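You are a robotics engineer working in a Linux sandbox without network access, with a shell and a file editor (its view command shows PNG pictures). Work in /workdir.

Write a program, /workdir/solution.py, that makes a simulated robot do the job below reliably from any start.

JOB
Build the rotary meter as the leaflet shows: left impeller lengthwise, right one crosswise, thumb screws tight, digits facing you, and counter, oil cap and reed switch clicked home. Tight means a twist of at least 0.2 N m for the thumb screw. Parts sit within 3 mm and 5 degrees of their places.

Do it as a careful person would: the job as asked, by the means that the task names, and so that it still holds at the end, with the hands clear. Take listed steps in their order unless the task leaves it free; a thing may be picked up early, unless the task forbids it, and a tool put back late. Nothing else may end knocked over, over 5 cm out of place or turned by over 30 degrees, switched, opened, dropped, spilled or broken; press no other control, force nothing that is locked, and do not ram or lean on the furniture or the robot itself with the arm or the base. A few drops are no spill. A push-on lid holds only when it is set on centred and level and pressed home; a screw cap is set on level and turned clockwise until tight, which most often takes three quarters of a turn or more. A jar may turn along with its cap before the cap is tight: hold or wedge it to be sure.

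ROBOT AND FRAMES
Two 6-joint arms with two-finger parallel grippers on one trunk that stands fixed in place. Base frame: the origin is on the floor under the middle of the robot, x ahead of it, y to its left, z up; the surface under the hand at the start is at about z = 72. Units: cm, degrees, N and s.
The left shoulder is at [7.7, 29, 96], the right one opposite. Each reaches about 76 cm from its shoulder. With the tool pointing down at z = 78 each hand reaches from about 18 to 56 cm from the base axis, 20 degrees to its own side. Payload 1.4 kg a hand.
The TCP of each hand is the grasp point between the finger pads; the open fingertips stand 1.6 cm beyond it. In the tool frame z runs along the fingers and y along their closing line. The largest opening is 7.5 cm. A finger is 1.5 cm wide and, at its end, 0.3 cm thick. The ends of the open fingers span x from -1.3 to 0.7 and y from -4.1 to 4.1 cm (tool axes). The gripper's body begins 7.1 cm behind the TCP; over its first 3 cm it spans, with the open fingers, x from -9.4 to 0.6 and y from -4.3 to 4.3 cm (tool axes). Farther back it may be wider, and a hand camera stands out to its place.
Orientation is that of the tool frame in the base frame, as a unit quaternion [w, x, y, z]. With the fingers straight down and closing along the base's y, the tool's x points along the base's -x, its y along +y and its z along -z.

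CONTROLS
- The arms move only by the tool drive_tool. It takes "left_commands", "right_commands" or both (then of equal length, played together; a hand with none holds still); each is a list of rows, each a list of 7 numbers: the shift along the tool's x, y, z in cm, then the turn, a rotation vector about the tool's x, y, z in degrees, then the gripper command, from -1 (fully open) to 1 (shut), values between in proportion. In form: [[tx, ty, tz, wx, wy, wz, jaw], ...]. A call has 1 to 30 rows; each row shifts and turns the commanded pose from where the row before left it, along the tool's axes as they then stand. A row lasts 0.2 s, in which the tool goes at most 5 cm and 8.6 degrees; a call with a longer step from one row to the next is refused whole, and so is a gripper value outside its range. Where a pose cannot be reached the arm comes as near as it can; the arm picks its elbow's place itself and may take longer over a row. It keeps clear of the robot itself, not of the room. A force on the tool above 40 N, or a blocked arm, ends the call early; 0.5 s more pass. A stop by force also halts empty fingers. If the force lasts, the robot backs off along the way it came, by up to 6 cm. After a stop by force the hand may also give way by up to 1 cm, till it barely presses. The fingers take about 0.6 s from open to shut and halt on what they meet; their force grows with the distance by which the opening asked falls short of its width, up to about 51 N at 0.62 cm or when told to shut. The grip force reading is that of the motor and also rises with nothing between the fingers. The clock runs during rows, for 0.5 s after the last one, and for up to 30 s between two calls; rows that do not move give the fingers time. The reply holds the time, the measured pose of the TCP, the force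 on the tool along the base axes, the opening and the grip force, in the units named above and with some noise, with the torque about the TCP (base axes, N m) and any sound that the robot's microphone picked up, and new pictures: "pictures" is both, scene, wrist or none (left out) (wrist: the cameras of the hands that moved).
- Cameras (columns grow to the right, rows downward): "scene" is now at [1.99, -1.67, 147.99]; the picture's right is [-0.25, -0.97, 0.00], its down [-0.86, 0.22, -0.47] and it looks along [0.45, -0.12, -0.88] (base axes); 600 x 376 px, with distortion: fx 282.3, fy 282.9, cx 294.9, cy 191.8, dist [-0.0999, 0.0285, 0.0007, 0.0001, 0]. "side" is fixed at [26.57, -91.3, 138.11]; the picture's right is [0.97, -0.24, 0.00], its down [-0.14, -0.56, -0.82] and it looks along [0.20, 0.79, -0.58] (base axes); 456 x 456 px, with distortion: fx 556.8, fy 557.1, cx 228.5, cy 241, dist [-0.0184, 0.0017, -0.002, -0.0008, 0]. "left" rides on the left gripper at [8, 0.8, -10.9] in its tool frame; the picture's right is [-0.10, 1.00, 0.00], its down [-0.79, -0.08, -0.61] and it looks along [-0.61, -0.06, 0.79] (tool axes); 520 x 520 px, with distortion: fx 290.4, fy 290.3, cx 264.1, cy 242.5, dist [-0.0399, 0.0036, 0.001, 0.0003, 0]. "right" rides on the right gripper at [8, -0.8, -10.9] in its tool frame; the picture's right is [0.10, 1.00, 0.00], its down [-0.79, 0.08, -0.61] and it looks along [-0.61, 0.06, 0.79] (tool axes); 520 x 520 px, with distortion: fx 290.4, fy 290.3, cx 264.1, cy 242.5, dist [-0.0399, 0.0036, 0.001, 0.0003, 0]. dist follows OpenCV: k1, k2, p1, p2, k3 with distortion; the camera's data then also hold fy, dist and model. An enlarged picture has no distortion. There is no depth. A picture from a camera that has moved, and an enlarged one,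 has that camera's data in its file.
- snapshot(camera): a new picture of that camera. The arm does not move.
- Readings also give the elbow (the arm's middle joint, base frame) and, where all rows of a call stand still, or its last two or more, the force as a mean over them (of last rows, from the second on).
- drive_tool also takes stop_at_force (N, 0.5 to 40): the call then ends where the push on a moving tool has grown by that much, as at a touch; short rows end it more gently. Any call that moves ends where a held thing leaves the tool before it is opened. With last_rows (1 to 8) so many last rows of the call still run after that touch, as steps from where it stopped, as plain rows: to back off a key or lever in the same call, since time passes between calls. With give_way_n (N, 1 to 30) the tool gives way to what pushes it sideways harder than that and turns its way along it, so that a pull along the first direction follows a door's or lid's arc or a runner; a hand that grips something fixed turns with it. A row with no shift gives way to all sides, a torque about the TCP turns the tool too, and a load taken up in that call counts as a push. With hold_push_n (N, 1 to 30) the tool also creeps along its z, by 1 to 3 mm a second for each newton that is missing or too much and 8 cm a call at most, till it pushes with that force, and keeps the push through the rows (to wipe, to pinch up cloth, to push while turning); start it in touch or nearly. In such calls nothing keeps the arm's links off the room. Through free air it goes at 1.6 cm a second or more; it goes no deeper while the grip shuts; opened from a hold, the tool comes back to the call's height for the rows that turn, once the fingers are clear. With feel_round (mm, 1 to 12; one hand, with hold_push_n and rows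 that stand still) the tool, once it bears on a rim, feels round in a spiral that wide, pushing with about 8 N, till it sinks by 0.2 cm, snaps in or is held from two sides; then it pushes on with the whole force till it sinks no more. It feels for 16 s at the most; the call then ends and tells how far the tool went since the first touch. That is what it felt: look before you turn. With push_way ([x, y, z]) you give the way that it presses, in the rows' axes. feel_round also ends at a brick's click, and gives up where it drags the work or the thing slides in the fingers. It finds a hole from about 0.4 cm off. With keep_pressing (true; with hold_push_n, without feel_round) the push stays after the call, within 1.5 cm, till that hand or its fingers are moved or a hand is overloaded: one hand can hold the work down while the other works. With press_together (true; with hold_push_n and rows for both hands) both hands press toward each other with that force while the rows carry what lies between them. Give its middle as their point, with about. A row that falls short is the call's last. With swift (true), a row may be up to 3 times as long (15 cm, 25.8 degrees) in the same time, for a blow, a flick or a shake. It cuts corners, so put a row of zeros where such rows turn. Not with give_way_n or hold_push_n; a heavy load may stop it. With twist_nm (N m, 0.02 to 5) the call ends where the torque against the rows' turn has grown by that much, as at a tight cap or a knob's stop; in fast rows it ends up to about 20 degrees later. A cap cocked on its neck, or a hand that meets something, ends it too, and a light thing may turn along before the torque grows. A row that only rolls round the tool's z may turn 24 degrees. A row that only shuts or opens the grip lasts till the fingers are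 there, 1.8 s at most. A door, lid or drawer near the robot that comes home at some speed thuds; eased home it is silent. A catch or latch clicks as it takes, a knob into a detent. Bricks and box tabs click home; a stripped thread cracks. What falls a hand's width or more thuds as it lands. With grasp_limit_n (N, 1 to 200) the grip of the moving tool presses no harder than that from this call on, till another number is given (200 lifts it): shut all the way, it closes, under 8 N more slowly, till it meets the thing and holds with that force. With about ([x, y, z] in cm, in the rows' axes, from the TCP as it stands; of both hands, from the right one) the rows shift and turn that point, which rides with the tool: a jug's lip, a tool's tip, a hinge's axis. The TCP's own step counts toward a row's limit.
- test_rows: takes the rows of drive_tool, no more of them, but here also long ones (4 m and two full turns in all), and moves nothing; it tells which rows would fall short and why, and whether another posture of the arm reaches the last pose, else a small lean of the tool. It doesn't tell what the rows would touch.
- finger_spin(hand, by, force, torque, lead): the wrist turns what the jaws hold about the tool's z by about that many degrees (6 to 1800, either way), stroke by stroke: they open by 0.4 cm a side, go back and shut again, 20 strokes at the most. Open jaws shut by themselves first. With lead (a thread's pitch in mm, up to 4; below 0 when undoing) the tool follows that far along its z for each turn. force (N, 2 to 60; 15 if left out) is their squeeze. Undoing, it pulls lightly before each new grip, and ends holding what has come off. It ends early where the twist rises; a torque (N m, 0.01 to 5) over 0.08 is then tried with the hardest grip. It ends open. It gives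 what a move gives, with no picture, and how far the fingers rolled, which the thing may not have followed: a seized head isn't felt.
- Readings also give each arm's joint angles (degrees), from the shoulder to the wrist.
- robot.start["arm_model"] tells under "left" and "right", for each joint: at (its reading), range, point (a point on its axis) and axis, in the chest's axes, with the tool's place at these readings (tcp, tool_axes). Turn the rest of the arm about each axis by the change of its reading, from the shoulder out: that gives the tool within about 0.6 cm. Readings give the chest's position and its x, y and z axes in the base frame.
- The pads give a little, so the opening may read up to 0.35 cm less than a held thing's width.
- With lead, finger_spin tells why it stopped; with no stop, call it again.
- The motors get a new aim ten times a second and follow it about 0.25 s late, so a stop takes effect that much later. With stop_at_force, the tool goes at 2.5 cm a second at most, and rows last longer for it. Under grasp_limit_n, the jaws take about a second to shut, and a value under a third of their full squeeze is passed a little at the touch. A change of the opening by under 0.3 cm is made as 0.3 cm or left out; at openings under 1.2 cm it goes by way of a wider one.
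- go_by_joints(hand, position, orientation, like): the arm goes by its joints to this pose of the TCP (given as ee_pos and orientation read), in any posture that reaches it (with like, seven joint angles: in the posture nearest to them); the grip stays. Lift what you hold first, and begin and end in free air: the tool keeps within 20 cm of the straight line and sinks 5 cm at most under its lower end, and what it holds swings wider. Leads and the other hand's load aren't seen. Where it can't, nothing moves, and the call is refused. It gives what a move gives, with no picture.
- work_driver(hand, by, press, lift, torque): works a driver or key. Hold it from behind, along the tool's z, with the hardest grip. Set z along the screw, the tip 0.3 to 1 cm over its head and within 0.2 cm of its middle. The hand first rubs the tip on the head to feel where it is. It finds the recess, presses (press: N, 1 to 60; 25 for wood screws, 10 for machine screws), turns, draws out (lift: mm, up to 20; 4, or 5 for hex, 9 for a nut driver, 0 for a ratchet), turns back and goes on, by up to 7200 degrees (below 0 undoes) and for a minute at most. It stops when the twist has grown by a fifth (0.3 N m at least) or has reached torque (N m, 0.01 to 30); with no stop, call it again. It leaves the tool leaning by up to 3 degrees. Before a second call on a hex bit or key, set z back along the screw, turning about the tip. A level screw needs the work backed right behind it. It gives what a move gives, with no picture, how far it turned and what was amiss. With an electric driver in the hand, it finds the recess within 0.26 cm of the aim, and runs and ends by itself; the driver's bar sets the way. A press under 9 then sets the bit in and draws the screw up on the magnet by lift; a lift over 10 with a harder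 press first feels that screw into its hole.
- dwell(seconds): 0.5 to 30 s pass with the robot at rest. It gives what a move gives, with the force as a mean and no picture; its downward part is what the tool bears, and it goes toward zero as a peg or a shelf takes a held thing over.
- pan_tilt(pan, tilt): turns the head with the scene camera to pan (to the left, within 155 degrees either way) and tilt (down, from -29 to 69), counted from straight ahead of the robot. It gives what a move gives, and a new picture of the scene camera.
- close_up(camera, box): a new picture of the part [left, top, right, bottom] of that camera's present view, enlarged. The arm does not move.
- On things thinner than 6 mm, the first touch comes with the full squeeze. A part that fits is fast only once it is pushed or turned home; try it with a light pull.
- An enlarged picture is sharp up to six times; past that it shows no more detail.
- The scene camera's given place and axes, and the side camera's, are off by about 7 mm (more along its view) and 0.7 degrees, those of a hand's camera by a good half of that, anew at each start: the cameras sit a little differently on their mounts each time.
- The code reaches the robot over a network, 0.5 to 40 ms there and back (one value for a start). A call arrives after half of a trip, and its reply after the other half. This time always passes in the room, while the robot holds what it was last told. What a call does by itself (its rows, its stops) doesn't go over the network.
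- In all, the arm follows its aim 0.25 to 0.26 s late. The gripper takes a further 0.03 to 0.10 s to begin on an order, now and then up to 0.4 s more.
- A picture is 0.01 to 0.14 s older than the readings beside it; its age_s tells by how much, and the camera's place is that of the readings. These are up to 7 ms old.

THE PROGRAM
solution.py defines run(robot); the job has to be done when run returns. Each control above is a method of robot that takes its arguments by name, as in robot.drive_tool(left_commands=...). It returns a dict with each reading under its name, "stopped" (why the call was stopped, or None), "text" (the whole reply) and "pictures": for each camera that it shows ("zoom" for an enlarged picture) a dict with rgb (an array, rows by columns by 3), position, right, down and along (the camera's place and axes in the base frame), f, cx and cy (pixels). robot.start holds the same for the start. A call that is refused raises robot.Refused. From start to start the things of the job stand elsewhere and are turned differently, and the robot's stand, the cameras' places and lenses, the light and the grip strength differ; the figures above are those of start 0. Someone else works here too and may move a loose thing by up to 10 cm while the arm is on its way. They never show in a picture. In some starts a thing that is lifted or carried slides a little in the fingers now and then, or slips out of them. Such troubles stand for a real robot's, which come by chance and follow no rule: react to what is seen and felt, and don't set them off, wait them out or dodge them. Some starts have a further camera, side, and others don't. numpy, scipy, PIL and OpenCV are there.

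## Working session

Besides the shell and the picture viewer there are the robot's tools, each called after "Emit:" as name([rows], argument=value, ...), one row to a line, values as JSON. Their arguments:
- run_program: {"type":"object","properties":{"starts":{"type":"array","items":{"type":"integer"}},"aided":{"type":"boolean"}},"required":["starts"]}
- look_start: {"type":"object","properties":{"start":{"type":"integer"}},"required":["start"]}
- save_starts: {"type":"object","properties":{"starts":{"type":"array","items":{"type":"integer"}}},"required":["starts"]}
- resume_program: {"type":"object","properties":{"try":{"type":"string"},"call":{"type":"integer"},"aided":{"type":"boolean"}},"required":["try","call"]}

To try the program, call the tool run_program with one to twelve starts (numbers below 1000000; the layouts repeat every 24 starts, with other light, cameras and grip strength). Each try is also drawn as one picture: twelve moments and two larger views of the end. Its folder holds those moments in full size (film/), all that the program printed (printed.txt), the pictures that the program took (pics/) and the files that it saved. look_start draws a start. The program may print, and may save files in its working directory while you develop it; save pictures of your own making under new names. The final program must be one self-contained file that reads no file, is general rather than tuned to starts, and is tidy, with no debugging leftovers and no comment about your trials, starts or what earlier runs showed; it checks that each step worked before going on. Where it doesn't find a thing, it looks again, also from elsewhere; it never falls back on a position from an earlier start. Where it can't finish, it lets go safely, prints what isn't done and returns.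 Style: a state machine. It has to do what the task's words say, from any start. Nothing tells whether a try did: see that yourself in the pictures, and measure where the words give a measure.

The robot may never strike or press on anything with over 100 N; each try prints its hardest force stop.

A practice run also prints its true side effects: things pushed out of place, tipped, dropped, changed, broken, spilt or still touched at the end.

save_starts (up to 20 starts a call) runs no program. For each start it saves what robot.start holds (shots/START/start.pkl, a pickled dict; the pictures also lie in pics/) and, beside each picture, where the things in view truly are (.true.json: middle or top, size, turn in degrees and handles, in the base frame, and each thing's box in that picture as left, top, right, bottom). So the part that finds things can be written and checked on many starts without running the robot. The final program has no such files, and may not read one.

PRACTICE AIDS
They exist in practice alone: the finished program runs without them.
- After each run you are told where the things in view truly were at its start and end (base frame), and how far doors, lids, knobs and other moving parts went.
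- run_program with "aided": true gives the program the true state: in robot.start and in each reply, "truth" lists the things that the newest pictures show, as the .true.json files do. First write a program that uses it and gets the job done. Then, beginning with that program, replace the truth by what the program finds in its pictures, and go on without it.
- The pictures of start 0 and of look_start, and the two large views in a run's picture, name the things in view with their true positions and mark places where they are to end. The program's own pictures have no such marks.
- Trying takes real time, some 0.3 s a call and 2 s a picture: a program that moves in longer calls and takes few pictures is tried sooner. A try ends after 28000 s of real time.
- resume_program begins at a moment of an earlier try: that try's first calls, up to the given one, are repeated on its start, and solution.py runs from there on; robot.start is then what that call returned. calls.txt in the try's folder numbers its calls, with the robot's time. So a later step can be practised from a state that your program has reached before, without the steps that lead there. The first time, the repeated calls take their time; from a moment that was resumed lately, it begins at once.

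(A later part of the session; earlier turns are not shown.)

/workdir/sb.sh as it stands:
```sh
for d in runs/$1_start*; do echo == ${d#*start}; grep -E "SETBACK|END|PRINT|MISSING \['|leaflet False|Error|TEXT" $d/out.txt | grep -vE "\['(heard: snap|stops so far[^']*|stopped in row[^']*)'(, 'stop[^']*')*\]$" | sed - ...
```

```bash
cd /workdir && cat src/j_transfer.py
```

```text
# ---------------------------------------------------------------------------
# One hand at work on one part
# ---------------------------------------------------------------------------

class Handling:
    """Gets the fingers round a part and off it again, and sees whether it sits at its place."""

    def __init__(self, scene, plan):
        self.scene, self.plan = scene, plan
        self.arm, self.part, self.place = plan.arm, plan.part, plan.place
        self.width, self.opening = plan.grip.width, WIDEST

    @property
    def holding(self):
        return abs(self.arm.width - self.width) < 0.45 and self.arm.width > 0.15

    @property
    def seat(self):
        return self.scene.pose_of(self.place) @ self.plan.spin

    def goal(self):
        """Where the tool is bound for."""
        return self._tool_at_part()

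    def _tool_at_part(self):
        return off_the_table(skewed(self.part.pose @ self.plan.grasp, self.plan.skew), Hand(self.opening))

    def _descent(self, goal, point):
        exact = self.part.kind.folds or abs(self.plan.grasp[2, 2]) < 0.8
        return Descent(self.arm, goal, point, roll=bool(exact))

    def _overhang(self, tool):
        """By how much the part rises over the fingertips."""
        return self.part.corners[:, 2].max() - apply(tool, Hand(self.opening).tips)[:, 2].min()

    def _look_at_part(self, margin=0.8, slack=0.25):
        turned = self.part.pose[:3, :3]
        return self.scene.look_at(self.arm, self.part, margin, doubt((slack, slack, 0.05), (1, 1, 13 * slack), turned))

    def _insist_on_part(self):
        if not self._look_at_part():
            raise Mishap(f"the {self.part.kind.name} is no longer where it was")

    def _look_at_place(self):
        if self.place in LEAFLET_STEPS:
            self.scene.look_at_meter(self.arm.camera)
        if self.place.name == "rack":
            self.scene.look_at(self.arm, self.scene.rack)

    def approach(self):
        """Hovers over the part. Tells whether it shows there."""
        arm, part, span = self.arm, self.part, self.plan.grip.span(self.plan.skew)
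        self.scene.make_way_for(arm)
        arm.anchor()
        self.opening = self.scene.clutter(part).opening(skewed(part.pose @ self.plan.grasp, self.plan.skew), span)
        arm.open_to(span + 2 * AMPLE_ROOM)
        descent = self._descent(self._tool_at_part, PINCH)
        self.scene.travel(arm, descent.ideal(self._overhang(self._tool_at_part()) + 2.2))
        return self._look_at_part(1.8, 0.6)

    def surround(self):
        """Lowers the open fingers to both sides of the part; with little room, they line up over its top first."""
        descent, top = self._descent(self._tool_at_part, PINCH), self._overhang(self._tool_at_part())
        room, via = (self.opening - self.plan.grip.span(self.plan.skew)) / 2, []
        self.arm.open_to(self.opening)
        descent.square(top + 1.7, 0, 1.5)
        if room < 0.9 * AMPLE_ROOM:
            descent.line_up(top, 0.7, self._insist_on_part, 0.07 + 0.25 * room)
            via = [descent.dipped(top - 0.2)]
        above = min(0.5, 0.1 + room) / (1 + 3 * length(descent.way[:2]))
        descent.line_up(0, above, self._insist_on_part, 0.1, *(via or [descent.plumb(top + 0.3)]))
        for _ in range(3):
            if descent.height > 0.13:
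                self.arm.ease(descent.dipped(0))
        if descent.height > 0.35:
            raise Mishap(f"the fingers do not get down to the {self.part.kind.name}")

    def rise(self, height, point=PINCH, pace=0.9):
        start = self.arm.pose
        self.arm.ease(self._descent(lambda: start, point).plumb(height), pace=pace)

    def withdraw(self):
        self.rise(max(self._overhang(self.arm.pose), 0) + 1.2)

    def gap_to_seat(self):
        """Looks for the part at its place, and at the gates over it. Gives its shift and turn from there."""
        scene, part = self.scene, self.part
        self._look_at_place()
        for height in (0, *(height for height, _ in self.place.gates[::-1])):
            frame = shift(z=height) @ inverse(scene.meter.pose) @ self.seat
            part.put(frame, doubt((0.06, 0.06, 0.15), (1.5, 1.5, 3)), scene.meter)
            if scene.look_at(self.arm, part, 1.2, doubt((0.15, 0.15, 0.6), (3, 3, 6))):
                return gap_between(self.seat, part.pose)
        return None

    def is_seated(self, gap):
        turned = abs(gap[5]) if self.part.kind.folds else 0
        high = 0.25 if self.place.drop or self.place.thread else 0.38
        return length(gap[:2]) < 0.27 and gap[2] < high and length(gap[3:5]) < 4.5 * DEG and turned < 4 * DEG


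class Shove(Handling):
    """Swings a long part round on the table, with the closed fingers."""

    def sweep(self):
        arm, descent = self.arm, self._descent(self._tool_at_part, PINCH)
        self.opening = 0.0
        arm.work_fingers(self.opening)
        descent.line_up(0, 0.3, self._look_at_part, 0.25, descent.plumb(2))
        path = arm.linkage.joints(self.part.pose @ self.plan.sweep)
        self.part.frame, self.part.found = self.place.frame, False
        arm.follow(timed(arm.linkage, np.vstack([arm.joints, path]), 3), free=False)
        arm.ease((arm.joints + path[-2]) / 2)
        self.rise(3.5)


def likeliest_spot(sight, misses):
    """Where to try next for a gate that was not at some spots. Pictures tell least along the line of sight."""
    def catches(spot):
        return np.exp(-(length(spots - spot) / 0.14) ** 4)

    spots = np.mgrid[-0.5:0.5:21j, -0.5:0.5:21j].reshape(2, -1).T
    spread = 0.1 ** 2 * np.eye(2) + 0.2 ** 2 * np.outer(sight, sight)
    odds = (1 + (spots @ np.linalg.inv(spread) * spots).sum(1)) ** -2.0
    for miss in misses:
        odds *= 1 - 0.9 * catches(miss)
    return spots[(catches(spots[:, None]) @ odds).argmax()]


class Transfer(Handling):
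    """Takes a part and sets it at a place."""

    TRIES_AT_A_GATE = 8

    def __init__(self, scene, plan):
        super().__init__(scene, plan)
        self.hop = (0, 0)
        self.origin = None      # the tool's pose where it took the part
        self.lifts = 0

    def goal(self):
        return self._tool_at_place() if self.arm.held else self._tool_at_part()

    def _tool_at_place(self):
        return shift(*self.hop) @ self.seat @ inverse(self.part.frame)

    def _setting(self, level=0.0):
        return self._descent(self._tool_at_place, apply(self.part.frame, level * UP))

    def _slip(self, size):
        """By how much the part may shift and turn about the point where it is pinched, most of all along the pads."""
        change, root = adjoint(inverse(self.part.frame) @ pose(PINCH)), np.sqrt(size)
        return change @ doubt(0.06 * np.r_[size, root, size], (1.5 * root, 2 * size, 2 * root)) @ change.T

    def _look_at_held(self, slips=(3, 9)):
        """Allows for ever more slip, as long as the part shows less well than it did."""
        part = self.part
        looks = (self.scene.look_at(self.arm, part, max(0.75, slip / 4), self._slip(slip) if slip else None,
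                                    least=0.86 * part.match * (slip < slips[-1])) for slip in slips)
        if not self.holding or not any(looks):
            raise Mishap(f"the {part.kind.name} is not in the fingers as it was")

    def _look_at_both(self):
        self._look_at_held((0, 3, 9))
        self._look_at_place()

    def grip(self):
        arm, part, plan = self.arm, self.part, self.plan
        if plan.grip.advance:
            farther = pose(plan.grip.advance * part.pose[:3, 2]) @ self._tool_at_part()
            arm.ease(self._descent(lambda: farther, PINCH).plumb(0), pace=0.45, free=False)
        arm.work_fingers(0)
        if not self.holding:
            raise Mishap(f"the fingers missed the {part.kind.name}")
        part.frame = inverse(part.parent.pose) @ skewed(part.pose @ plan.grasp, plan.skew) @ inverse(plan.grasp)
        part.hand_to(arm)
        part.built, arm.held, self.origin = None, part, arm.pose
        part.frame[1, 3] -= apply(part.frame @ plan.grasp, PINCH)[1]
        part.loosen(self._slip(1 + 3 * (abs(plan.skew) + plan.grip.advance)))

    def lift(self):
        self.lifts += 1
        self.rise(2.5, self.part.frame[:3, 3], 0.6)
        self._look_at_held()

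    def carry(self):
        place = self.place
        self.hop = (0, 0)
        self.scene.travel(self.arm, self._setting().ideal(place.clear + 2, place.entry / 2))
        self.part.loosen(self._slip(0.3))
        self._look_at_held()
        self._look_at_place()

    def insert(self):
        place = self.place
        self._setting().square(place.clear + 1.6, 0.6 * place.entry, 1.0)
        for height, level in place.gates:
            self._thread(height, level)
        self.hop = (0, 0)
        if not place.clicks:
            self._sink()
        if place.play:
            self._centre()

    def _sink(self):
        place, arm, descent = self.place, self.arm, self._setting()
        for count in range(3):
            if descent.height > place.drop + 0.15:
                arm.ease(descent.plumb(place.drop or -0.2), pace=0.45, free=False)
            if place.push and descent.height > place.drop + min(place.leeway, 0.6):
                arm.press(place.push, descent.point, 2)
            if descent.height < place.drop + place.leeway + 0.15 * count:
                return
        raise Mishap(f"the {place.kind.name} sticks {descent.height:.1f} cm above its place")

    def _centre(self):
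        """Eases a piece up again, till it has been set down in the middle of its play."""
        descent = self._setting()
        tolerance = 0.3 if self.place.clicks else 0.09
        for count in range(3):
            self._look_at_both()
            gap, level = gap_between(self.seat, self.part.pose), descent.height
            if max(length(gap[:2]) / tolerance, abs(gap[5]) / (1.2 * DEG)) < 1.2 + 0.4 * count:
                return
            descent.line_up(level + 0.05, 0.3, self._look_at_both, tolerance)
            self.arm.ease(descent.dipped(level - 0.2), pace=0.45, free=False)

    def _thread(self, height, level):
        """Gets a level of the part through the gate at a height. Past the first gate it can't be swung aside."""
        place, arm = self.place, self.arm
        descent, misses = self._setting(level), []
        while len(misses) < self.TRIES_AT_A_GATE:
            self.hop = likeliest_spot(unit(apply(self.part.pose, level * UP) - arm.camera.pose[:3, 3])[:2], misses)
            if height == place.entry:
                descent.line_up(height, 0.7, self._look_at_both, 0.07)
            else:
                arm.ease(descent.plumb(height + 0.5), pace=0.6)
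                self._look_at_both()
                descent.trim(descent.height, 0.08, 3)
            arm.heard_click = False
            first = descent.dipped(height - 0.4) if height == place.entry else descent.plumb(height)
            arm.ease(first, descent.plumb(height - 0.85), free=False)
            if descent.height > height - 0.3:
                arm.press(min(place.push, 3), descent.point, 0 if place.kind is SCREW else 2)
            if descent.height < height - 0.3:
                return
            misses.append(apply(self.part.pose - self.seat, level * UP)[:2])
            arm.ease(descent.plumb(height + 1.0))
        raise Mishap(f"the {place.kind.name} does not go in")

    def press_home(self):
        place, arm, descent = self.place, self.arm, self._setting()
        if place.clicks:
            with contextlib.suppress(Stopped):
                for force in itertools.takewhile(lambda _: not arm.heard_click, (10, 15, 22, 30)):
                    arm.press(force, descent.point)
        elif place.push and not place.drop and descent.height > 0.08:
            arm.press(place.push, descent.point)
        arm.relax()

    def is_seated(self, gap):
        return super().is_seated(gap) and (self.arm.heard_click or not self.place.clicks)

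    def disown(self):
        self.part.hand_to(self.scene.meter)
        self.arm.held = None

    def release(self):
        self.opening = max(self.scene.clutter().opening(self.arm.pose, self.width), 1.5)
        self.disown()
        self.arm.work_fingers(self.opening)
        self.withdraw()

    def put_back(self):
        descent = self._descent(lambda: self.origin, PINCH)
        self.scene.travel(self.arm, descent.ideal(3))
        self.arm.ease(descent.plumb(0), pace=0.45, free=False)
        self.release()

    def tamp(self):
        """Presses a ring down its shaft, with a fingertip on each side of the shaft."""
        part, arm = self.part, self.arm
        tips = Hand(0).tips.mean(0)
        tool = pose(2 * part.shape.middle, self.plan.grasp[:3, :3]) @ pose(-tips)
        descent = self._descent(lambda: part.pose @ tool, tips)
        descent.line_up(0.3, 0.5, self._insist_on_part, 0.1)
        arm.work_fingers(1.3)
        arm.ease(descent.plumb(-0.4), pace=0.45, free=False)
        arm.press(7, tips, 1)
        arm.relax()
        arm.work_fingers(self.opening)
        self.withdraw()


class Tightening(Handling):
    """Turns a thumb screw down, stroke by stroke. The grip is limited, so that the fingers slip before it strips."""

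    PITCH = 0.1
    TIGHT, MOST_TWIST = 0.24, 0.65      # N m

    def __init__(self, scene, plan, sweep):
        super().__init__(scene, plan)
        self.sweep, self.squeeze = sweep, 38

    def _stroke(self, height, end, **options):
        """Turns the hand about the screw, up to a clockwise angle from where the strokes begin."""
        arm = self.arm
        start = -yaw_of(inverse(self.seat) @ arm.pose @ inverse(self.plan.grasp))
        tools = shift(z=height) @ self.seat @ turn("z", -np.linspace(start, end, 20)[1:]) @ self.plan.grasp
        path = timed(arm.linkage, np.vstack([arm.joints, arm.linkage.joints(tools)]), 17)
        arm.follow([arm.joints] * 2 + list(path), rest=1, free=False, **options)

    def _turn(self, height):
        """One stroke clockwise. Gives the twist that is read at its end."""
        self.arm.open_to(0)
        try:
            self._stroke(height, self.sweep, grasp_limit_n=self.squeeze, twist_nm=self.MOST_TWIST)
        except Stopped:
            if not re.search("twist|torque", self.arm.reply["stopped"] or ""):
                raise
            return np.inf
        if not self.holding:
            raise Mishap("the fingers have slipped off the thumb screw")
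        return self.arm.reading("wrist_torque")[2]

    def turn_down(self):
        """Tells whether the twist has risen in two strokes running, or in three where that comes early."""
        sinks = self.PITCH * self.sweep / (2 * np.pi)
        height = np.clip(gap_between(self.seat, self.part.pose)[2], 0, self.place.thread)
        easy, hard = [0.1], 0
        for _ in range(int((height + 0.5) / sinks)):
            twist = self._turn(height)
            hard = hard + 1 if twist > np.median(easy) + self.TIGHT else 0
            if hard == 2 + (height > 0.15):
                return True
            if twist > np.median(easy) + self.TIGHT / 2:
                self.squeeze += 0 if hard else 4
                self.arm.work_fingers(self.width + 1.6)
            else:
                easy.append(twist)
                height = max(height - sinks, 0)
                self.arm.open_to(self.width + 1.6)
            self._stroke(height, 0)
        return False

    def release(self):
        self.arm.work_fingers(self.opening, grasp_limit_n=UNLIMITED_GRIP)
        self.withdraw()
```

```bash
cd /workdir && cat src/h_plan.py
```

```text
# ---------------------------------------------------------------------------
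# Planning: which hand takes a part how, and by what way it goes
# ---------------------------------------------------------------------------

DOWN = pose(rotation=np.diag([-1.0, 1.0, -1.0]))
YAWS = np.arange(0, 360, 10)
LEAST_ROOM, AMPLE_ROOM = 0.2, 1.2       # between an open finger and the part


class Grasps:
    """All ways to hold a kind of part: one row for each grip and pitch, one column for each yaw.

    spare tells by how much fingers that come from the side may stay back, and still reach past the part's axis.
    """

    def __init__(self, kind):
        rows = [self._row(kind, grip, pitch * DEG) for grip in kind.grips for pitch in grip.pitches]
        self.frames, self.grips, self.spare, self.costs = map(np.array, zip(*rows))
        self.period = len(YAWS) // kind.folds if kind.folds else 1

    @staticmethod
    def _row(kind, grip, pitch):
        frames = turn("z", YAWS * DEG) @ grip.frame @ turn("y", -pitch) @ DOWN @ pose(-PINCH)
        skin = apply(inverse(frames), kind.shape.skin[::3])
        fingers, rest = Hand(grip.width).distances(skin)
        room = np.where(abs(skin[..., 1]) > grip.width / 2 + 0.1, fingers, 1).min(1)
        fits = (room > 0.12) & (rest.min(1) > 1.2) & np.isin(YAWS, grip.yaws or YAWS)
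        spare = 0.6 + (0.55 * abs(np.cos(pitch)) - 0.22) / abs(np.sin(pitch)) if abs(pitch) > 44 * DEG else 0.01
        end_on = not kind.folds and length(apply(frames[0], Hand(0).camera[:3, 3])[:2]) < 4.8
        unseen = 1.5 * end_on * max(grip.frame[2, 3] - 1.4, 0)
        return frames, grip, spare, np.where(fits, grip.cost + unseen + 30 * np.maximum(0.3 - room, 0), np.inf)


@functools.cache
def grasps_of(kind):
    return Grasps(kind)


def off_the_table(tools, hand):
    """Tool poses, drawn back along their z as far as it takes for the fingertips to clear the table."""
    sunk = np.maximum(TABLE + 0.03 - apply(tools, hand.tips)[..., 2].min(-1), 0)
    raised = np.array(tools)
    raised[..., :3, 3] += tools[..., :3, 2] * (sunk / np.minimum(tools[..., 2, 2], -0.1))[..., None]
    return raised


def skewed(tools, angle):
    """Tool poses, turned about the plumb line through the point that pinches."""
    turned = turn("z", angle) @ tools
    turned[..., :3, 3] += apply(tools - turned, PINCH)
    return turned


def tightness(room, scale):
    """The cost of having only so much room."""
    return np.where(room > 0.02, (scale / np.maximum(room, 0.02)) ** 2, np.inf)


class Clutter:
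    """What stands on the table, as points of its skin; shunned are tool poses at which something has failed."""

    CELL, CORNER, CELLS = 0.5, np.array([-40.0, -100.0]), (300, 400)

    def __init__(self, points, shunned=()):
        self.points, self.shunned = points, shunned
        heights = np.full(self.CELLS, TABLE, np.float32)
        heights[:int((DECK_FRONT + 1 - self.CORNER[0]) / self.CELL)] = DECK_TOP + 1
        np.maximum.at(heights, self._cells(points), points[:, 2])
        self.tops = cv2.morphologyEx(heights, cv2.MORPH_CLOSE, np.ones((5, 5), np.uint8))
        self.heights = cv2.dilate(heights, cv2.getStructuringElement(cv2.MORPH_ELLIPSE, (11, 11)))

    def including(self, points):
        return Clutter(np.vstack([self.points, points]), self.shunned)

    def _cells(self, points):
        cells = np.clip((points[..., :2] - self.CORNER) / self.CELL, 0, np.subtract(self.CELLS, 1)).astype(int)
        return cells[..., 0], cells[..., 1]

    def height_near(self, points):
        return self.heights[self._cells(points)]

    def covers(self, points):
        return self.tops[self._cells(points)] > np.maximum(points[..., 2], TABLE + 0.3)

    def blockage(self, eyes, targets):
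        """For about how many cm each line of sight runs through things."""
        return self.covers(np.linspace(targets, eyes, 50)[4:]).mean(0) * length(eyes - targets)

    def clearances(self, tools, hand):
        """For each tool pose and the way down to it, the room round the fingers and round the rest of the hand."""
        away = self.points - tools[:, :3, 3].mean(0)
        near = self.points[length(away[:, :2]) < 19]
        rooms = np.full(len(tools), 9.0), apply(tools, hand.corners)[..., 2].min(1) - TABLE
        for rise in (0.0, 2.5):
            distances = hand.distances(apply(inverse(tools), near - rise * UP).astype(np.float32))
            rooms = [np.minimum(room, gaps.min(1, initial=9)) for room, gaps in zip(rooms, distances)]
            near = near[near[:, 2] > tools[:, 2, 3].min()]
        return rooms

    def room(self, points, above=0.2):
        """How far, seen from above, points lie from all that rises higher than so much over the table."""
        return KDTree(self.points[self.points[:, 2] > TABLE + above, :2]).query(points[..., :2])[0]

    def opening(self, tool, width):
        """How wide to open the fingers round a part: as wide as the things next to it allow."""
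        room = self.clearances(tool[None], Hand(width + 2 * LEAST_ROOM))[0][0]
        most = AMPLE_ROOM if abs(tool[2, 1]) < 0.1 else 1.5 * LEAST_ROOM
        return min(width + 2 * np.clip(LEAST_ROOM + 0.6 * room, LEAST_ROOM, most), WIDEST)

    def route(self, arm, goal, clearance=2.0):
        """Joints from where the arm is to the goal's, raised over whatever lies between."""
        linkage = arm.linkage
        tools = linkage.tool(np.linspace(arm.joints, goal, 60))
        hands = [Hand(width, linkage.mirror) for width in (arm.width, WIDEST * (1 - arm.jaw) / 2)]
        points = np.vstack([part for hand in hands for part in (hand.tips, hand.corners)])
        if arm.held:
            points = np.vstack([points, apply(arm.held.frame, arm.held.shape.skin[::5])])
        swept = apply(tools, points)
        level = tools[:, 2, 3] + np.maximum((self.height_near(swept) + clearance - swept[..., 2]).max(1), 0)
        level = maximum_filter1d(level, 15)
        raised = tools.copy()
        raised[:, 2, 3] = np.minimum(np.maximum.accumulate(level), np.maximum.accumulate(level[::-1])[::-1])
        path = linkage.joints(np.array([tools[0], *raised, tools[-1]]), min(arm.joints[2], goal[2], linkage.STRETCHED))
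        return timed(linkage, path, 14 if arm.held else 19)


def timed(linkage, path, speed):
    """Rows along a path of joints, with a soft start and end; speed is in cm/s."""
    tools = linkage.tool(path)
    gaps = np.array([gap_between(a, b) for a, b in zip(tools, tools[1:])])
    slowness = 1 + np.maximum(linkage.STRETCHED - path[1:, 2], 0) / (12 * DEG)
    run = np.r_[0, np.cumsum(slowness * np.maximum(length(gaps[:, :3]), 25 * length(gaps[:, 3:])))]
    steps = np.convolve(np.ones(1 + int(run[-1] / (0.2 * speed))), (1, 3, 3, 2, 0.7))
    marks = np.cumsum(steps) / steps.sum() * run[-1]
    return np.array([np.interp(marks, run, angles) for angles in path.T]).T


class Access:
    """The cost of each grasp, by each arm, of a part at a frame, to which the hand goes down from rise above.

    The room that a row of grasps has among the clutter is counted in only when that row is checked.
    """

    def __init__(self, arms, clutter, kind, frame, rise=2.5, push=0.0, skew=0.0):
        self.arms, self.clutter, self.grasps, self.rise, self.skew = arms, clutter, grasps_of(kind), rise, skew
        self.tools = skewed(frame @ self.grasps.frames, skew)
        self.costs = np.full((len(arms), *self.grasps.costs.shape), np.inf)
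        self.checked = set()
        usable = np.isfinite(self.grasps.costs) & (self.tools[..., 2, 2] < -0.2)
        tools = self.tools[usable]
        pitch, lean = -np.arcsin(tools[:, 2, :2].T) / DEG
        awkward = self.grasps.costs[usable] / 2 + ((pitch - 8) / 50) ** 2 + (lean / 25) ** 2 + 6 * abs(skew)
        for tool in clutter.shunned:
            awkward += 1.5 * np.exp(-(((tools - tool) * (3, 3, 3, 0.3)) ** 2).sum((1, 2)))
        for arm, costs in zip(arms, self.costs):
            margin = np.minimum(arm.margin(tools), arm.margin(shift(z=rise) @ tools))
            cramped = np.where(margin > 0, 1.5 * np.exp(-abs(margin) / (10 * DEG)), np.inf)
            q = arm.linkage.joints(tools)
            stretched = (np.maximum(60 - q[:, 2] / DEG, 0) / 14) ** 3
            weak = 0.3 * np.maximum(push - arm.strength(q, PINCH), 0) if push else 0
            costs[usable] = awkward + cramped + stretched + weak

    def check(self, side, row):
        """Tells whether the row was still to be checked."""
        costs = self.costs[side, row]
        usable = np.isfinite(costs)
        if (side, row) in self.checked or not usable.any():
            return False
        self.checked.add((side, row))
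        hand = Hand(self.grasps.grips[row].span(self.skew) + 2 * LEAST_ROOM, self.arms[side].linkage.mirror)
        tools = off_the_table(self.tools[row, usable], hand)
        drawn_back = length((tools - self.tools[row, usable])[:, :3, 3]) / self.grasps.spare[row]
        tips = apply(tools, hand.tips)[..., 2].min(1) - TABLE
        fingers, rest = self.clutter.clearances(tools, hand)
        looking = shift(z=max(self.rise - 2.3, 0.2)) @ tools
        hidden = self.clutter.blockage(apply(looking, hand.camera[:3, 3]), apply(looking, PINCH))
        costs[usable] += (np.where(drawn_back < 1, 3 * drawn_back ** 2, np.inf) + np.clip(2 * hidden - 1, 0, 6)
                          + tightness(tips + 0.05, 0.08) + tightness(fingers, 0.25) + tightness(rest, 0.9))
        return True

    def least(self):
        while self.check(*np.unravel_index(self.costs.argmin(), self.costs.shape)[:2]):
            pass
        return self.costs.min()


@dataclass
class Plan:
    """A hand takes a part with the tool at grasp in the part's frame, and sets it at a place, turned by spin."""

    cost: float
    arm: Arm
    part: Thing
    grasp: np.ndarray
    grip: Grip
    place: Place
    spin: np.ndarray
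    skew: float = 0.0           # the fingers come down askew by this angle, and turn the part as they close
    sweep: np.ndarray = None    # or it shoves the part there, with the tool at these poses in the part's frame


def cheapest(plans):
    return min(plans, key=lambda plan: plan.cost)


def plan_strokes(arms, clutter, meter, screw, place):
    """The hold at which each stroke on a screw begins, and the angle that the hand can turn from there."""
    access = Access(arms, clutter, screw.kind, meter @ place.frame)
    columns = range(3, 13)
    while True:
        totals = np.array([sum(np.roll(access.costs, k, 2) for k in range(count + 1)) / (count + 1) + 30 / count
                           for count in columns])
        widest, side, row, first = np.unravel_index(totals.argmin(), totals.shape)
        if not access.check(side, row):
            break
    spin = turn("z", yaw_of(inverse(meter) @ screw.pose))
    grasp = inverse(spin) @ access.grasps.frames[row, first]
    plan = Plan(totals.min(), arms[side], screw, grasp, access.grasps.grips[row], place, spin)
    return plan, YAWS[columns[widest]] * DEG


class Planner:
    """Finds the cheapest way to bring a part to a place: at once, or by first moving it to where it is handier."""

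    DETOUR, SHOVE = 3.0, 2.0

    def __init__(self, arms, clutter, meter, part):
        self.arms, self.clutter, self.meter, self.part = arms, clutter, meter, part
        self.grasps = grasps_of(part.kind)
        self.taking = Access(arms, clutter, part.kind, part.pose)
        if part.shape.radius < 2.5 and abs(part.pose[2, 2]) < 0.2 and self.taking.least() > 3:
            askew = [Access(arms, clutter, part.kind, part.pose, skew=skew * DEG) for skew in (-30, -15, 15, 30)]
            self.taking = min([self.taking, *askew], key=Access.least)

    def plan(self, place):
        setting = self._access(place)
        best = self._best(self.taking, setting, place)
        if best.cost > self.DETOUR + self.taking.least() + setting.least() + 0.7:
            best = cheapest([best, *self._detours(setting, place)])
        trouble = self.taking.least() if np.isfinite(best.cost) else np.inf
        shoves = self._shoves() if trouble > self.SHOVE + 1 else ()
        return cheapest([shove for shove in shoves if shove.cost < trouble] or [best])

    def _shoves(self):
        """Ways to swing the part round with the closed fingers. Their cost counts in that of taking it then."""
        for lever, way in itertools.product(self.part.kind.levers, (-1, 1)):
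            end, pivot = apply(self.part.pose, (lever.end, lever.pivot))
            if max(end[2], pivot[2]) < TABLE + 1.5:
                start = end - way * (lever.half_width + 1.6) * unit(np.cross(UP, end - pivot))
                swings = pose(pivot) @ turn("z", way * np.arange(0, 121, 15) * DEG) @ pose(-pivot)
                yield from self._swings(swings @ self.part.pose, apply(swings, np.r_[start[:2], TABLE + 1.0]))

    def _swings(self, frames, spots):
        """The fingers begin a step short of the part, so they go a step farther than it does."""
        kind, clutter = self.part.kind, self.clutter
        skins = apply(frames, kind.shape.skin)
        taking = [min(Access(self.arms, clutter, kind, frame).least(), 20) for frame in frames]
        pushing = [Access(self.arms, clutter.including(skin), SPOT, pose(spot)) for skin, spot in zip(skins, spots)]
        for end in range(2, len(frames) - 1):
            while True:
                total = np.mean([access.costs for access in pushing[:end + 2]], 0)
                side, row, column = np.unravel_index(total.argmin(), total.shape)
                if not any([access.check(side, row) for access in pushing[:end + 2]]):
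                    break
            cost = self.SHOVE + total.min() / 2 + np.mean(taking[end - 1:end + 2])
            cost += 40 * clutter.covers(skins[:end + 1]).mean(1).max()
            sweep = inverse(self.part.pose) @ [access.tools[row, column] for access in pushing[:end + 2]]
            place = Place("mat", kind, inverse(self.meter) @ frames[end])
            yield Plan(cost, self.arms[side], self.part, sweep[0], SPOT.grips[0], place, np.eye(4), sweep=sweep)

    def _detours(self, setting, place):
        """Ways by a spare place, until one is found that can hardly be bettered."""
        least = self.DETOUR + self.taking.least() + setting.least()
        best = np.inf
        for count, spare in enumerate(self._spare_places()):
            if best <= least + 1 + 0.05 * count:
                return
            resting = self._access(spare)
            detour = self._best(self.taking, resting, spare)
            detour.cost += self.DETOUR + self._best(resting, setting, place).cost
            best = min(best, detour.cost)
            yield detour

    def _access(self, place):
        frame = shift(z=place.drop) @ self.meter @ place.frame
        return Access(self.arms, self.clutter, place.kind, frame, place.entry + 1.5, place.clicks)

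    def _best(self, taking, setting, place):
        """Grasps that differ by a turn after which the part looks the same are one and the same hold."""
        period = self.grasps.period
        ends = [end.costs.reshape(*end.costs.shape[:2], -1, period) for end in (taking, setting)]
        while True:
            total = ends[0].min(2) + ends[1].min(2)
            side, row, phase = np.unravel_index(total.argmin(), total.shape)
            if not (taking.check(side, row) or setting.check(side, row)):
                break
        first, last = (costs[side, row, :, phase].argmin() * period + phase for costs in ends)
        return Plan(total.min(), self.arms[side], self.part, self.grasps.frames[row, first], self.grasps.grips[row],
                    place, turn("z", (YAWS[last] - YAWS[first]) * DEG), taking.skew)

    def _spare_places(self):
        """Empty holes of the rack, then free spots of the mat that both hands reach well."""
        kind, room = self.part.kind, self.clutter.room
        for hole in kind.holes:
            if room(apply(self.meter, hole), RACK_TOP + 0.5) > length(kind.shape.corners[:, :2]).max() + 0.5:
                yield Place("rack", kind, shift(*hole), ((RACK_TOP - hole[2], 0),))
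        spots = np.array(list(itertools.product(range(-28, 29, 2), range(-18, 13, 2), (0,))))
        points = apply(self.meter, spots)
        awkward = np.max([abs(length((points - arm.linkage.base)[:, :2]) - 40) for arm in self.arms], 0)
        awkward += 5 * np.maximum(kind.shape.radius + 3 - room(points), 0)
        rest = kind.rests[bool(kind.holes)]
        for _ in range(5):
            spot = spots[awkward.argmin()]
            awkward[length(spots - spot) < 7] = np.inf
            for frame in turn("z", np.arange(0, 360, 30 if rest.lying or kind.folds else 360) * DEG) @ rest.frame:
                frame = pose(spot - apply(frame, kind.shape.middle) * (1, 1, 0)) @ frame
                if room(apply(self.meter @ frame, kind.shape.skin)).min() > 1.2:
                    yield Place("mat", kind, frame, leeway=0.6, push=0)
```

```bash
cd /workdir && cat src/e_picture.py | sed -n 200,373p
```

```text
        Where the pose is very doubtful, outlines are drawn for a grid of poses: along the two ways that slide
        the outline, and the two that bend it most.
        """
        picture = self.picture
        points, directions = self._edges(frame)
        if len(points) < self.FEWEST_POINTS:
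            return []
        self.count = max(self.count, len(points))
        pixels, normals = picture.outline(frame, points, directions)
        slide = np.array([picture.sensitivity(frame, points, np.tile(axis, (len(points), 1))).mean(0)
                          for axis in np.eye(2)])
        root = np.linalg.cholesky(covariance + 1e-9 * np.eye(6))
        _, slides, axes = np.linalg.svd(slide @ root)
        sliding, others = np.split(axes @ root.T, [2])
        rows = picture.sensitivity(frame, points, normals) / np.sqrt(len(points))
        _, bends, axes = np.linalg.svd(rows @ others.T, full_matrices=False)
        ways = np.vstack([sliding, axes[:2] @ others])
        strides = np.maximum(np.r_[80 / slides, 4.5 / bends[:2]], (1.7, 1.7, 1, 1))
        reach = min(3.5, 0.6 * strides[0]) * slides[0] + 3
        bending = min(length(bends), 0.8 * strides[2] * bends[0])
        grain = int(np.clip(min(0.7 * bending, np.ptp(pixels, axis=0).max() / 30), 1 + (reach > 80), 8))
        grid = [mix for mix in np.array(list(itertools.product(range(-3, 4), repeat=4))) * strides
                if mix @ mix < 3.8 ** 2]
        every = 1 + 2 * (len(grid) * len(points) > 20000)
        guesses = []
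        for mix in grid:
            trial = frame @ nudge(mix @ ways)
            outline = picture.outline(trial, points[::every], directions[::every])
            guesses += [(score, trial, move) for move, score in zip(*picture.best_shifts(*outline, reach, grain, 4))]
        gain = sliding.T @ np.linalg.inv(slide @ sliding.T)
        return [(trial @ nudge(gain @ move), np.clip(bending, 1.5 * grain, 3 * grain))
                for _, trial, move in sorted(guesses, key=lambda guess: -guess[0])[:4 + 2 * (len(grid) > 1)]]

    def _refine(self, frame, spread):
        picture = self.picture
        finest = max(0.8, 0.012 * self.scale)
        for k, blur in enumerate(np.r_[np.geomspace(max(spread, finest), finest, 8), finest, finest]):
            if k % 3 == 0:
                points, directions = self._edges(frame)
                if len(points) < self.FEWEST_POINTS:
                    return
            pixels, normals = picture.outline(frame, points, directions)
            misses, clear = picture.nearest_edges(pixels, normals, 1.3 * blur)
            rows = picture.sensitivity(frame, points, normals)
            strayed = step_of(inverse(self.expected) @ frame)
            step = np.zeros(6)
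            for _ in range(3):
                weights = clear / (1 + ((misses - rows @ step) / blur) ** 2) ** 2 / blur ** 2
                information = rows.T @ (weights[:, None] * rows)
                step = np.linalg.solve(information + self.stiffness,
                                       rows.T @ (weights * misses) - self.stiffness @ strayed)
            frame = frame @ nudge(step)
        support = clear * np.exp(-0.5 * ((misses - rows @ step) / finest) ** 2)
        match = support @ picture.shares(normals) * min(1, len(points) / (0.7 * self.count))
        merit = match - 0.004 * self._surprise(frame) ** 2
        if merit > self.merit:
            self.frame, self.match, self.merit = frame, match, merit
            self.information = information * min(1, 100 / len(points))


Find = collections.namedtuple("Find", "score frame rest")


def best_first(finds):
    return sorted(finds, key=lambda find: -find.score)


@dataclass
class Patch:
    """A level patch on which a part may rest in some ways, turned by some degrees or else by any."""

    middle: tuple
    reach: tuple
    rests: tuple = (STANDING,)
    yaws: range = None

    @property
    def corners(self):
        return self.middle + np.array(list(itertools.product((-1, 0, 1), (-1, 0, 1), (0, 1)))) * (*self.reach, 5)

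    def holds(self, point, border=0.0):
        return (abs(np.subtract(point, self.middle)[:2]) <= np.add(self.reach, border)).all()

    def cells(self, size):
        counts = np.ceil(2 * np.array(self.reach) / size)
        xs, ys = ((np.arange(count) + 0.5 - count / 2) * size for count in counts)
        return [np.add(self.middle, (x, y, 0)) for x in xs for y in ys]


class Search:
    """Looks for a kind of part all over a patch. view is the patch's frame in that of the camera."""

    CELL_ANGLE, ROUGH_GUESSES, FINE_GUESSES, FITS, LEAST_MATCH = 0.13, 2000, 150, 14, 0.42

    def __init__(self, picture, view, kind, screens=()):
        self.picture, self.view, self.kind, self.shape, self.screens = picture, view, kind, kind.shape, screens
        self.eye = inverse(view)[:3, 3]

    def finds(self, patch, allowed=bool):
        """All that looks like the part and is allowed, the best first."""
        rough = filter(allowed, best_first(self._guesses(patch))[:self.ROUGH_GUESSES])
        rough = (guess for rank, guess in enumerate(rough) if rank < 25 or self._tinted(self.view @ guess.frame) > 0.45)
        tried, found = [], []
        for _, frame, rest in best_first(map(self._sharpened, itertools.islice(rough, self.FINE_GUESSES))):
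            if len(tried) < self.FITS and not any(self._alike(frame, other) for other in tried):
                tried.append(frame)
                fit = Fit(self.picture, self.shape, self.view @ frame, rest.covariance(0.3, 4),
                          self._screens_of(self.view @ frame), self.kind.spins)
                if fit.match > self.LEAST_MATCH and self._shows_enough(fit) and self._tinted(fit.frame) > 0.6:
                    found.append(Find((fit.merit - 0.3) * np.sqrt(fit.count), inverse(self.view) @ fit.frame, rest))
        return best_first(found)

    def _alike(self, frame, other):
        gap = gap_between(frame @ pose(self.shape.middle), other @ pose(self.shape.middle))
        return length(gap[:3]) < 0.3 and length(gap[3:]) < 5 * DEG

    def _shows_enough(self, fit):
        return fit.count > 0.35 * len(self.shape.visible_edges(inverse(fit.frame)[:3, 3])[0])

    def _tinted(self, frame):
        return self.picture.tinted_share(self.kind, frame, self._screens_of(frame))

    def _screens_of(self, frame):
        return screens_before(self.shape, frame, self.screens)

    def _scale(self, point):
        """Pixels per cm at a point."""
        return self.picture.f / max(apply(self.view, point)[2], 1)

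    def _grain(self, point, fineness):
        return int(np.clip(self._scale(point) * self.shape.radius / fineness, 1, 12))

    def _guesses(self, patch):
        kind = self.kind
        size = self.CELL_ANGLE * length(self.eye - patch.middle)
        reach = min(0.65 * size, 1.3 * max(patch.reach))
        for cell, rest in itertools.product(patch.cells(size), patch.rests):
            if self._worth_a_look(cell + kind.shape.middle, reach + kind.shape.radius):
                folds = 1 if rest.lying else kind.folds
                yaws = np.array(patch.yaws or range(0, 360 // folds, 10)) * DEG if folds else kind.spins
                for frame in turn("z", yaws) @ rest.frame:
                    frame[:3, 3] += cell - apply(frame, kind.shape.middle) * [1, 1, 0]
                    yield from (guess for guess in self._slid(frame, rest, reach, self._grain(cell, 16))
                                if patch.holds(apply(guess.frame, kind.shape.middle)))

    def _sharpened(self, guess):
        middle = apply(guess.frame, self.shape.middle)
        yaws = np.array((-3.3, 0, 3.3)) * DEG if guess.rest.lying or self.kind.folds else self.kind.spins
        finer = [found for frame in pose(middle) @ turn("z", yaws) @ pose(-middle) @ guess.frame
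                 for found in self._slid(frame, guess.rest, 0.12 * self.shape.radius, self._grain(middle, 34))]
        score, frame, rest = best_first(finer)[0]
        return Find(score * min(self._tinted(self.view @ frame), 0.9), frame, rest)

    def _worth_a_look(self, point, reach):
        pixel, reach = self.picture.project(apply(self.view, point)), reach * self._scale(point)
        (left, top), (right, bottom) = np.clip([pixel - reach, pixel + reach], 0, self.picture.size).astype(int)
        if left == right or top == bottom:
            return False
        tones = cv2.blur(self.picture.tone[top:bottom, left:right], (5, 5))[::2, ::2]
        return all(self.picture.has_colour(colour, tones).any() for colour, _ in self.kind.tints)

    def _slid(self, frame, rest, reach, grain):
        """The best places, within reach, to which a frame slides on its level."""
        points, directions = self.shape.visible_edges(apply(inverse(frame), self.eye))
        every = 1 + 2 * (len(points) // 160)
        pixels, normals = self.picture.outline(self.view @ frame, points[::every], directions[::every])
        middle = apply(frame, points.mean(0))
        shifts, scores = self.picture.best_shifts(pixels, normals, reach * self._scale(middle), grain, 3)
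        rays = self.picture.rays(self.picture.project(apply(self.view, middle)) + shifts) @ self.view[:3, :3]
        places = self.eye + rays * (middle[2] - self.eye[2]) / np.minimum(rays[:, 2:], -1e-3)
        return [Find(score, pose(place - middle) @ frame, rest) for score, place in zip(scores, places)]
```

```bash
cd /workdir && sh sb.sh 030 | grep -v "taken anew\|bearing does not sit" | head -60; cat ckl.py; cat exp/ck.py; cat exp/r2.py; ls runs/030_start105 | head; ls runs/030_start105/ck | tail -30
```

```text
== 104
#170 t310 the head plate had to be turned round first
#361 t594 the right arm was stopped: r7: the held thing left the tool
END #730 t1598 cpu 286
== 105
#83 t171 the left arm was stopped: r8: the held thing left the tool
#634 t1370 the left arm was stopped: r7: the held thing left the tool
MISSING ['counter'] leaflet True
#654 t1413 the counter is not where it was seen
MISSING ['counter'] leaflet True
#675 t1464 the counter is not where it was seen
MISSING ['counter'] leaflet True
#694 t1521 the counter is not where it was seen
#700 t1542 the counter is not where it was seen
MISSING ['counter'] leaflet True
#722 t1609 the counter is not where it was seen
#728 t1629 the counter is not where it was seen
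#737 t1657 the counter is not where it was seen
PRINT Not done: counter, oil cap, reed switch
END #739 t1663 cpu 377
== 106
#44 t133 the impeller is not where it was seen
#156 t372 the impeller does not go in
#230 t503 the impeller does not go in
END #936 t2055 cpu 331
== 108
#400 t685 the thumb screw lies a little differently
#427 t730 the fingers do not get down to the thumb screw
#432 t750 the thumb screw lies a little differently
#475 t828 the thumb screw is not where it was seen
END #755 t1644 cpu 319
== 110
#109 t203 the fingers do not get down to the impeller
#124 t242 the fingers do not get down to the impeller
#413 t689 the fingers do not get down to the timing gear
	TEXT #710 t1340 ["right hand out of reach, approached as far as the arm can: row 1 (row 1: the arm can't take that pose from this
#710 t1340 the right arm was stopped: out of reach
#740 t1393 the tight right thumb screw does not sit right
#766 t1440 the tight right thumb screw does not sit right
END #916 t1794 cpu 227
== 115
MISSING ['magnet coupling'] leaflet True
#278 t417 the right arm was stopped: r6: the held thing left the tool
MISSING ['magnet coupling'] leaflet True
MISSING ['magnet coupling'] leaflet True
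END #716 t1436 cpu 223
== 116
END #726 t1498 cpu 193
== 117
END #683 t1399 cpu 151
== 96
#444 t732 the thumb screw lies a little differently
#558 t904 the thumb screw does not go in
#656 t1015 the thumb screw does not go in
#664 t1037 the thumb screw is not where it was seen
END #922 t1830 cpu 227
== 97
END #722 t1524 cpu 206
== 98
#73 t182 the impeller lies a little differently
# from ckl import *; m,job=ckload('019_9','178_choose')  (run's own code, or src=path)
import sys,glob,os,types,pickle
sys.path.insert(0,'/workdir')
def ckload(run,name,src=None):
    d=os.path.abspath(glob.glob('/workdir/runs/'+run.replace('_','_start'))[0]);os.makedirs('/tmp/ckw',exist_ok=True);os.chdir('/tmp/ckw')
    m=types.ModuleType('sol');sys.modules['sol']=m;exec(open(src or d+'/solution.py').read(),m.__dict__)
    class R: n=0;last={}
    m.G_.robot=R();job,st=m.ck_load(R(),glob.glob(d+'/ck/'+name+'*')[0]);os.chdir('/workdir');return m,job
import os
def _ids(robot):
    d={'robot':robot}
    for k,v in globals().items():
        if isinstance(v,(Kind,Rest)) or (isinstance(v,type) and v.__module__==Kind.__module__): d[k]=v
        if isinstance(v,Kind): d[k+'.shape']=v.shape
    for p in LEAFLET_STEPS: d['step '+p.name]=p
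    return d
def ck_save(job,state,path):
    back={id(v):k for k,v in _ids(job.robot).items()}
    class P(pickle.Pickler):
        def persistent_id(s,o): return back.get(id(o)) or ('fingers' if isinstance(o,Shape) else None)
    with open(path,'wb') as f: P(f).dump((job,state,G_.B))
def ck_load(robot,path):
    d=_ids(robot);d['fingers']=fingers_shape(4.)
    class U(pickle.Unpickler):
        def persistent_load(s,k): return d[k]
    job,state,G_.B=U(open(path,'rb')).load();G_.scene=job.scene
    for a in job.scene.arms: a.fingers.shape=fingers_shape(a.width);a.reply={k:v for k,v in a.reply.items() if k!='pictures'}
    return job,state
def ck_state(name):
    @wrapm(Job,name)
    def _(old,j):
        os.makedirs('ck',exist_ok=True);ck_save(j,name,'ck/%d_%s.pkl'%(G_.robot.n,name));return old(j)
for st_ in ('choose','insert','tighten','grasp'): ck_state(st_)
def run(robot):
    robot=begin(robot)
    try:
        j,st=ck_load(robot,'/workdir/runs/025_start42/ck/198_choose.pkl');s=j.scene;a=s.arms[1];k=a.linkage
        p=[t for t in s.things() if t.kind is PLATE][0]
        def show(tag): say(tag,a.reply['t'],(a.q-a.aim)[:5]/DEG,a.reading('ft_force'))
        def see():
            pic=a.camera.picture_of(p.corners,2);f=Fit(pic,p.shape,inverse(a.camera.pose)@p.pose,doubt(.8,2),s._screens(a.camera,p)[-1:])
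            say('   plate %.2f'%f.match,gap_between(p.pose,a.camera.pose@f.frame)/U_)
        def probe():
            show('moved');see()
            for n in(1,2,3,4): a.send([a.aim]*n);show(' zero%d'%n)
            see();a.note(robot.dwell(seconds=2));show(' dwell');see()
        probe();q0=a.joints
        for d in([1,2,-8,3,-5,3],[0,-5,8,-27,-5,60],[0,-5,8,-27,-5,145],[0,-2,0,0,0,0]):
            a.anchor();show('anchor')
            try: a.follow(timed(k,np.linspace(a.joints,q0+np.array(d)*DEG,20),8))
            except Stopped as e: say(e)
            say(d,a.aim/DEG);probe()
    except Exception: say(traceback.format_exc())
calls.txt
ck
film
film.png
fits.pkl
lay16.pkl
lay645.pkl
lay669.pkl
lay688.pkl
lay716.pkl
409_choose.pkl
412_grasp.pkl
426_insert.pkl
457_choose.pkl
460_grasp.pkl
470_insert.pkl
486_choose.pkl
489_grasp.pkl
500_insert.pkl
513_choose.pkl
516_grasp.pkl
521_tighten.pkl
52_insert.pkl
566_choose.pkl
569_grasp.pkl
578_tighten.pkl
622_choose.pkl
625_grasp.pkl
645_choose.pkl
651_choose.pkl
65_choose.pkl
672_choose.pkl
68_grasp.pkl
691_choose.pkl
697_choose.pkl
719_choose.pkl
725_choose.pkl
733_choose.pkl
94_choose.pkl
99_grasp.pkl
```

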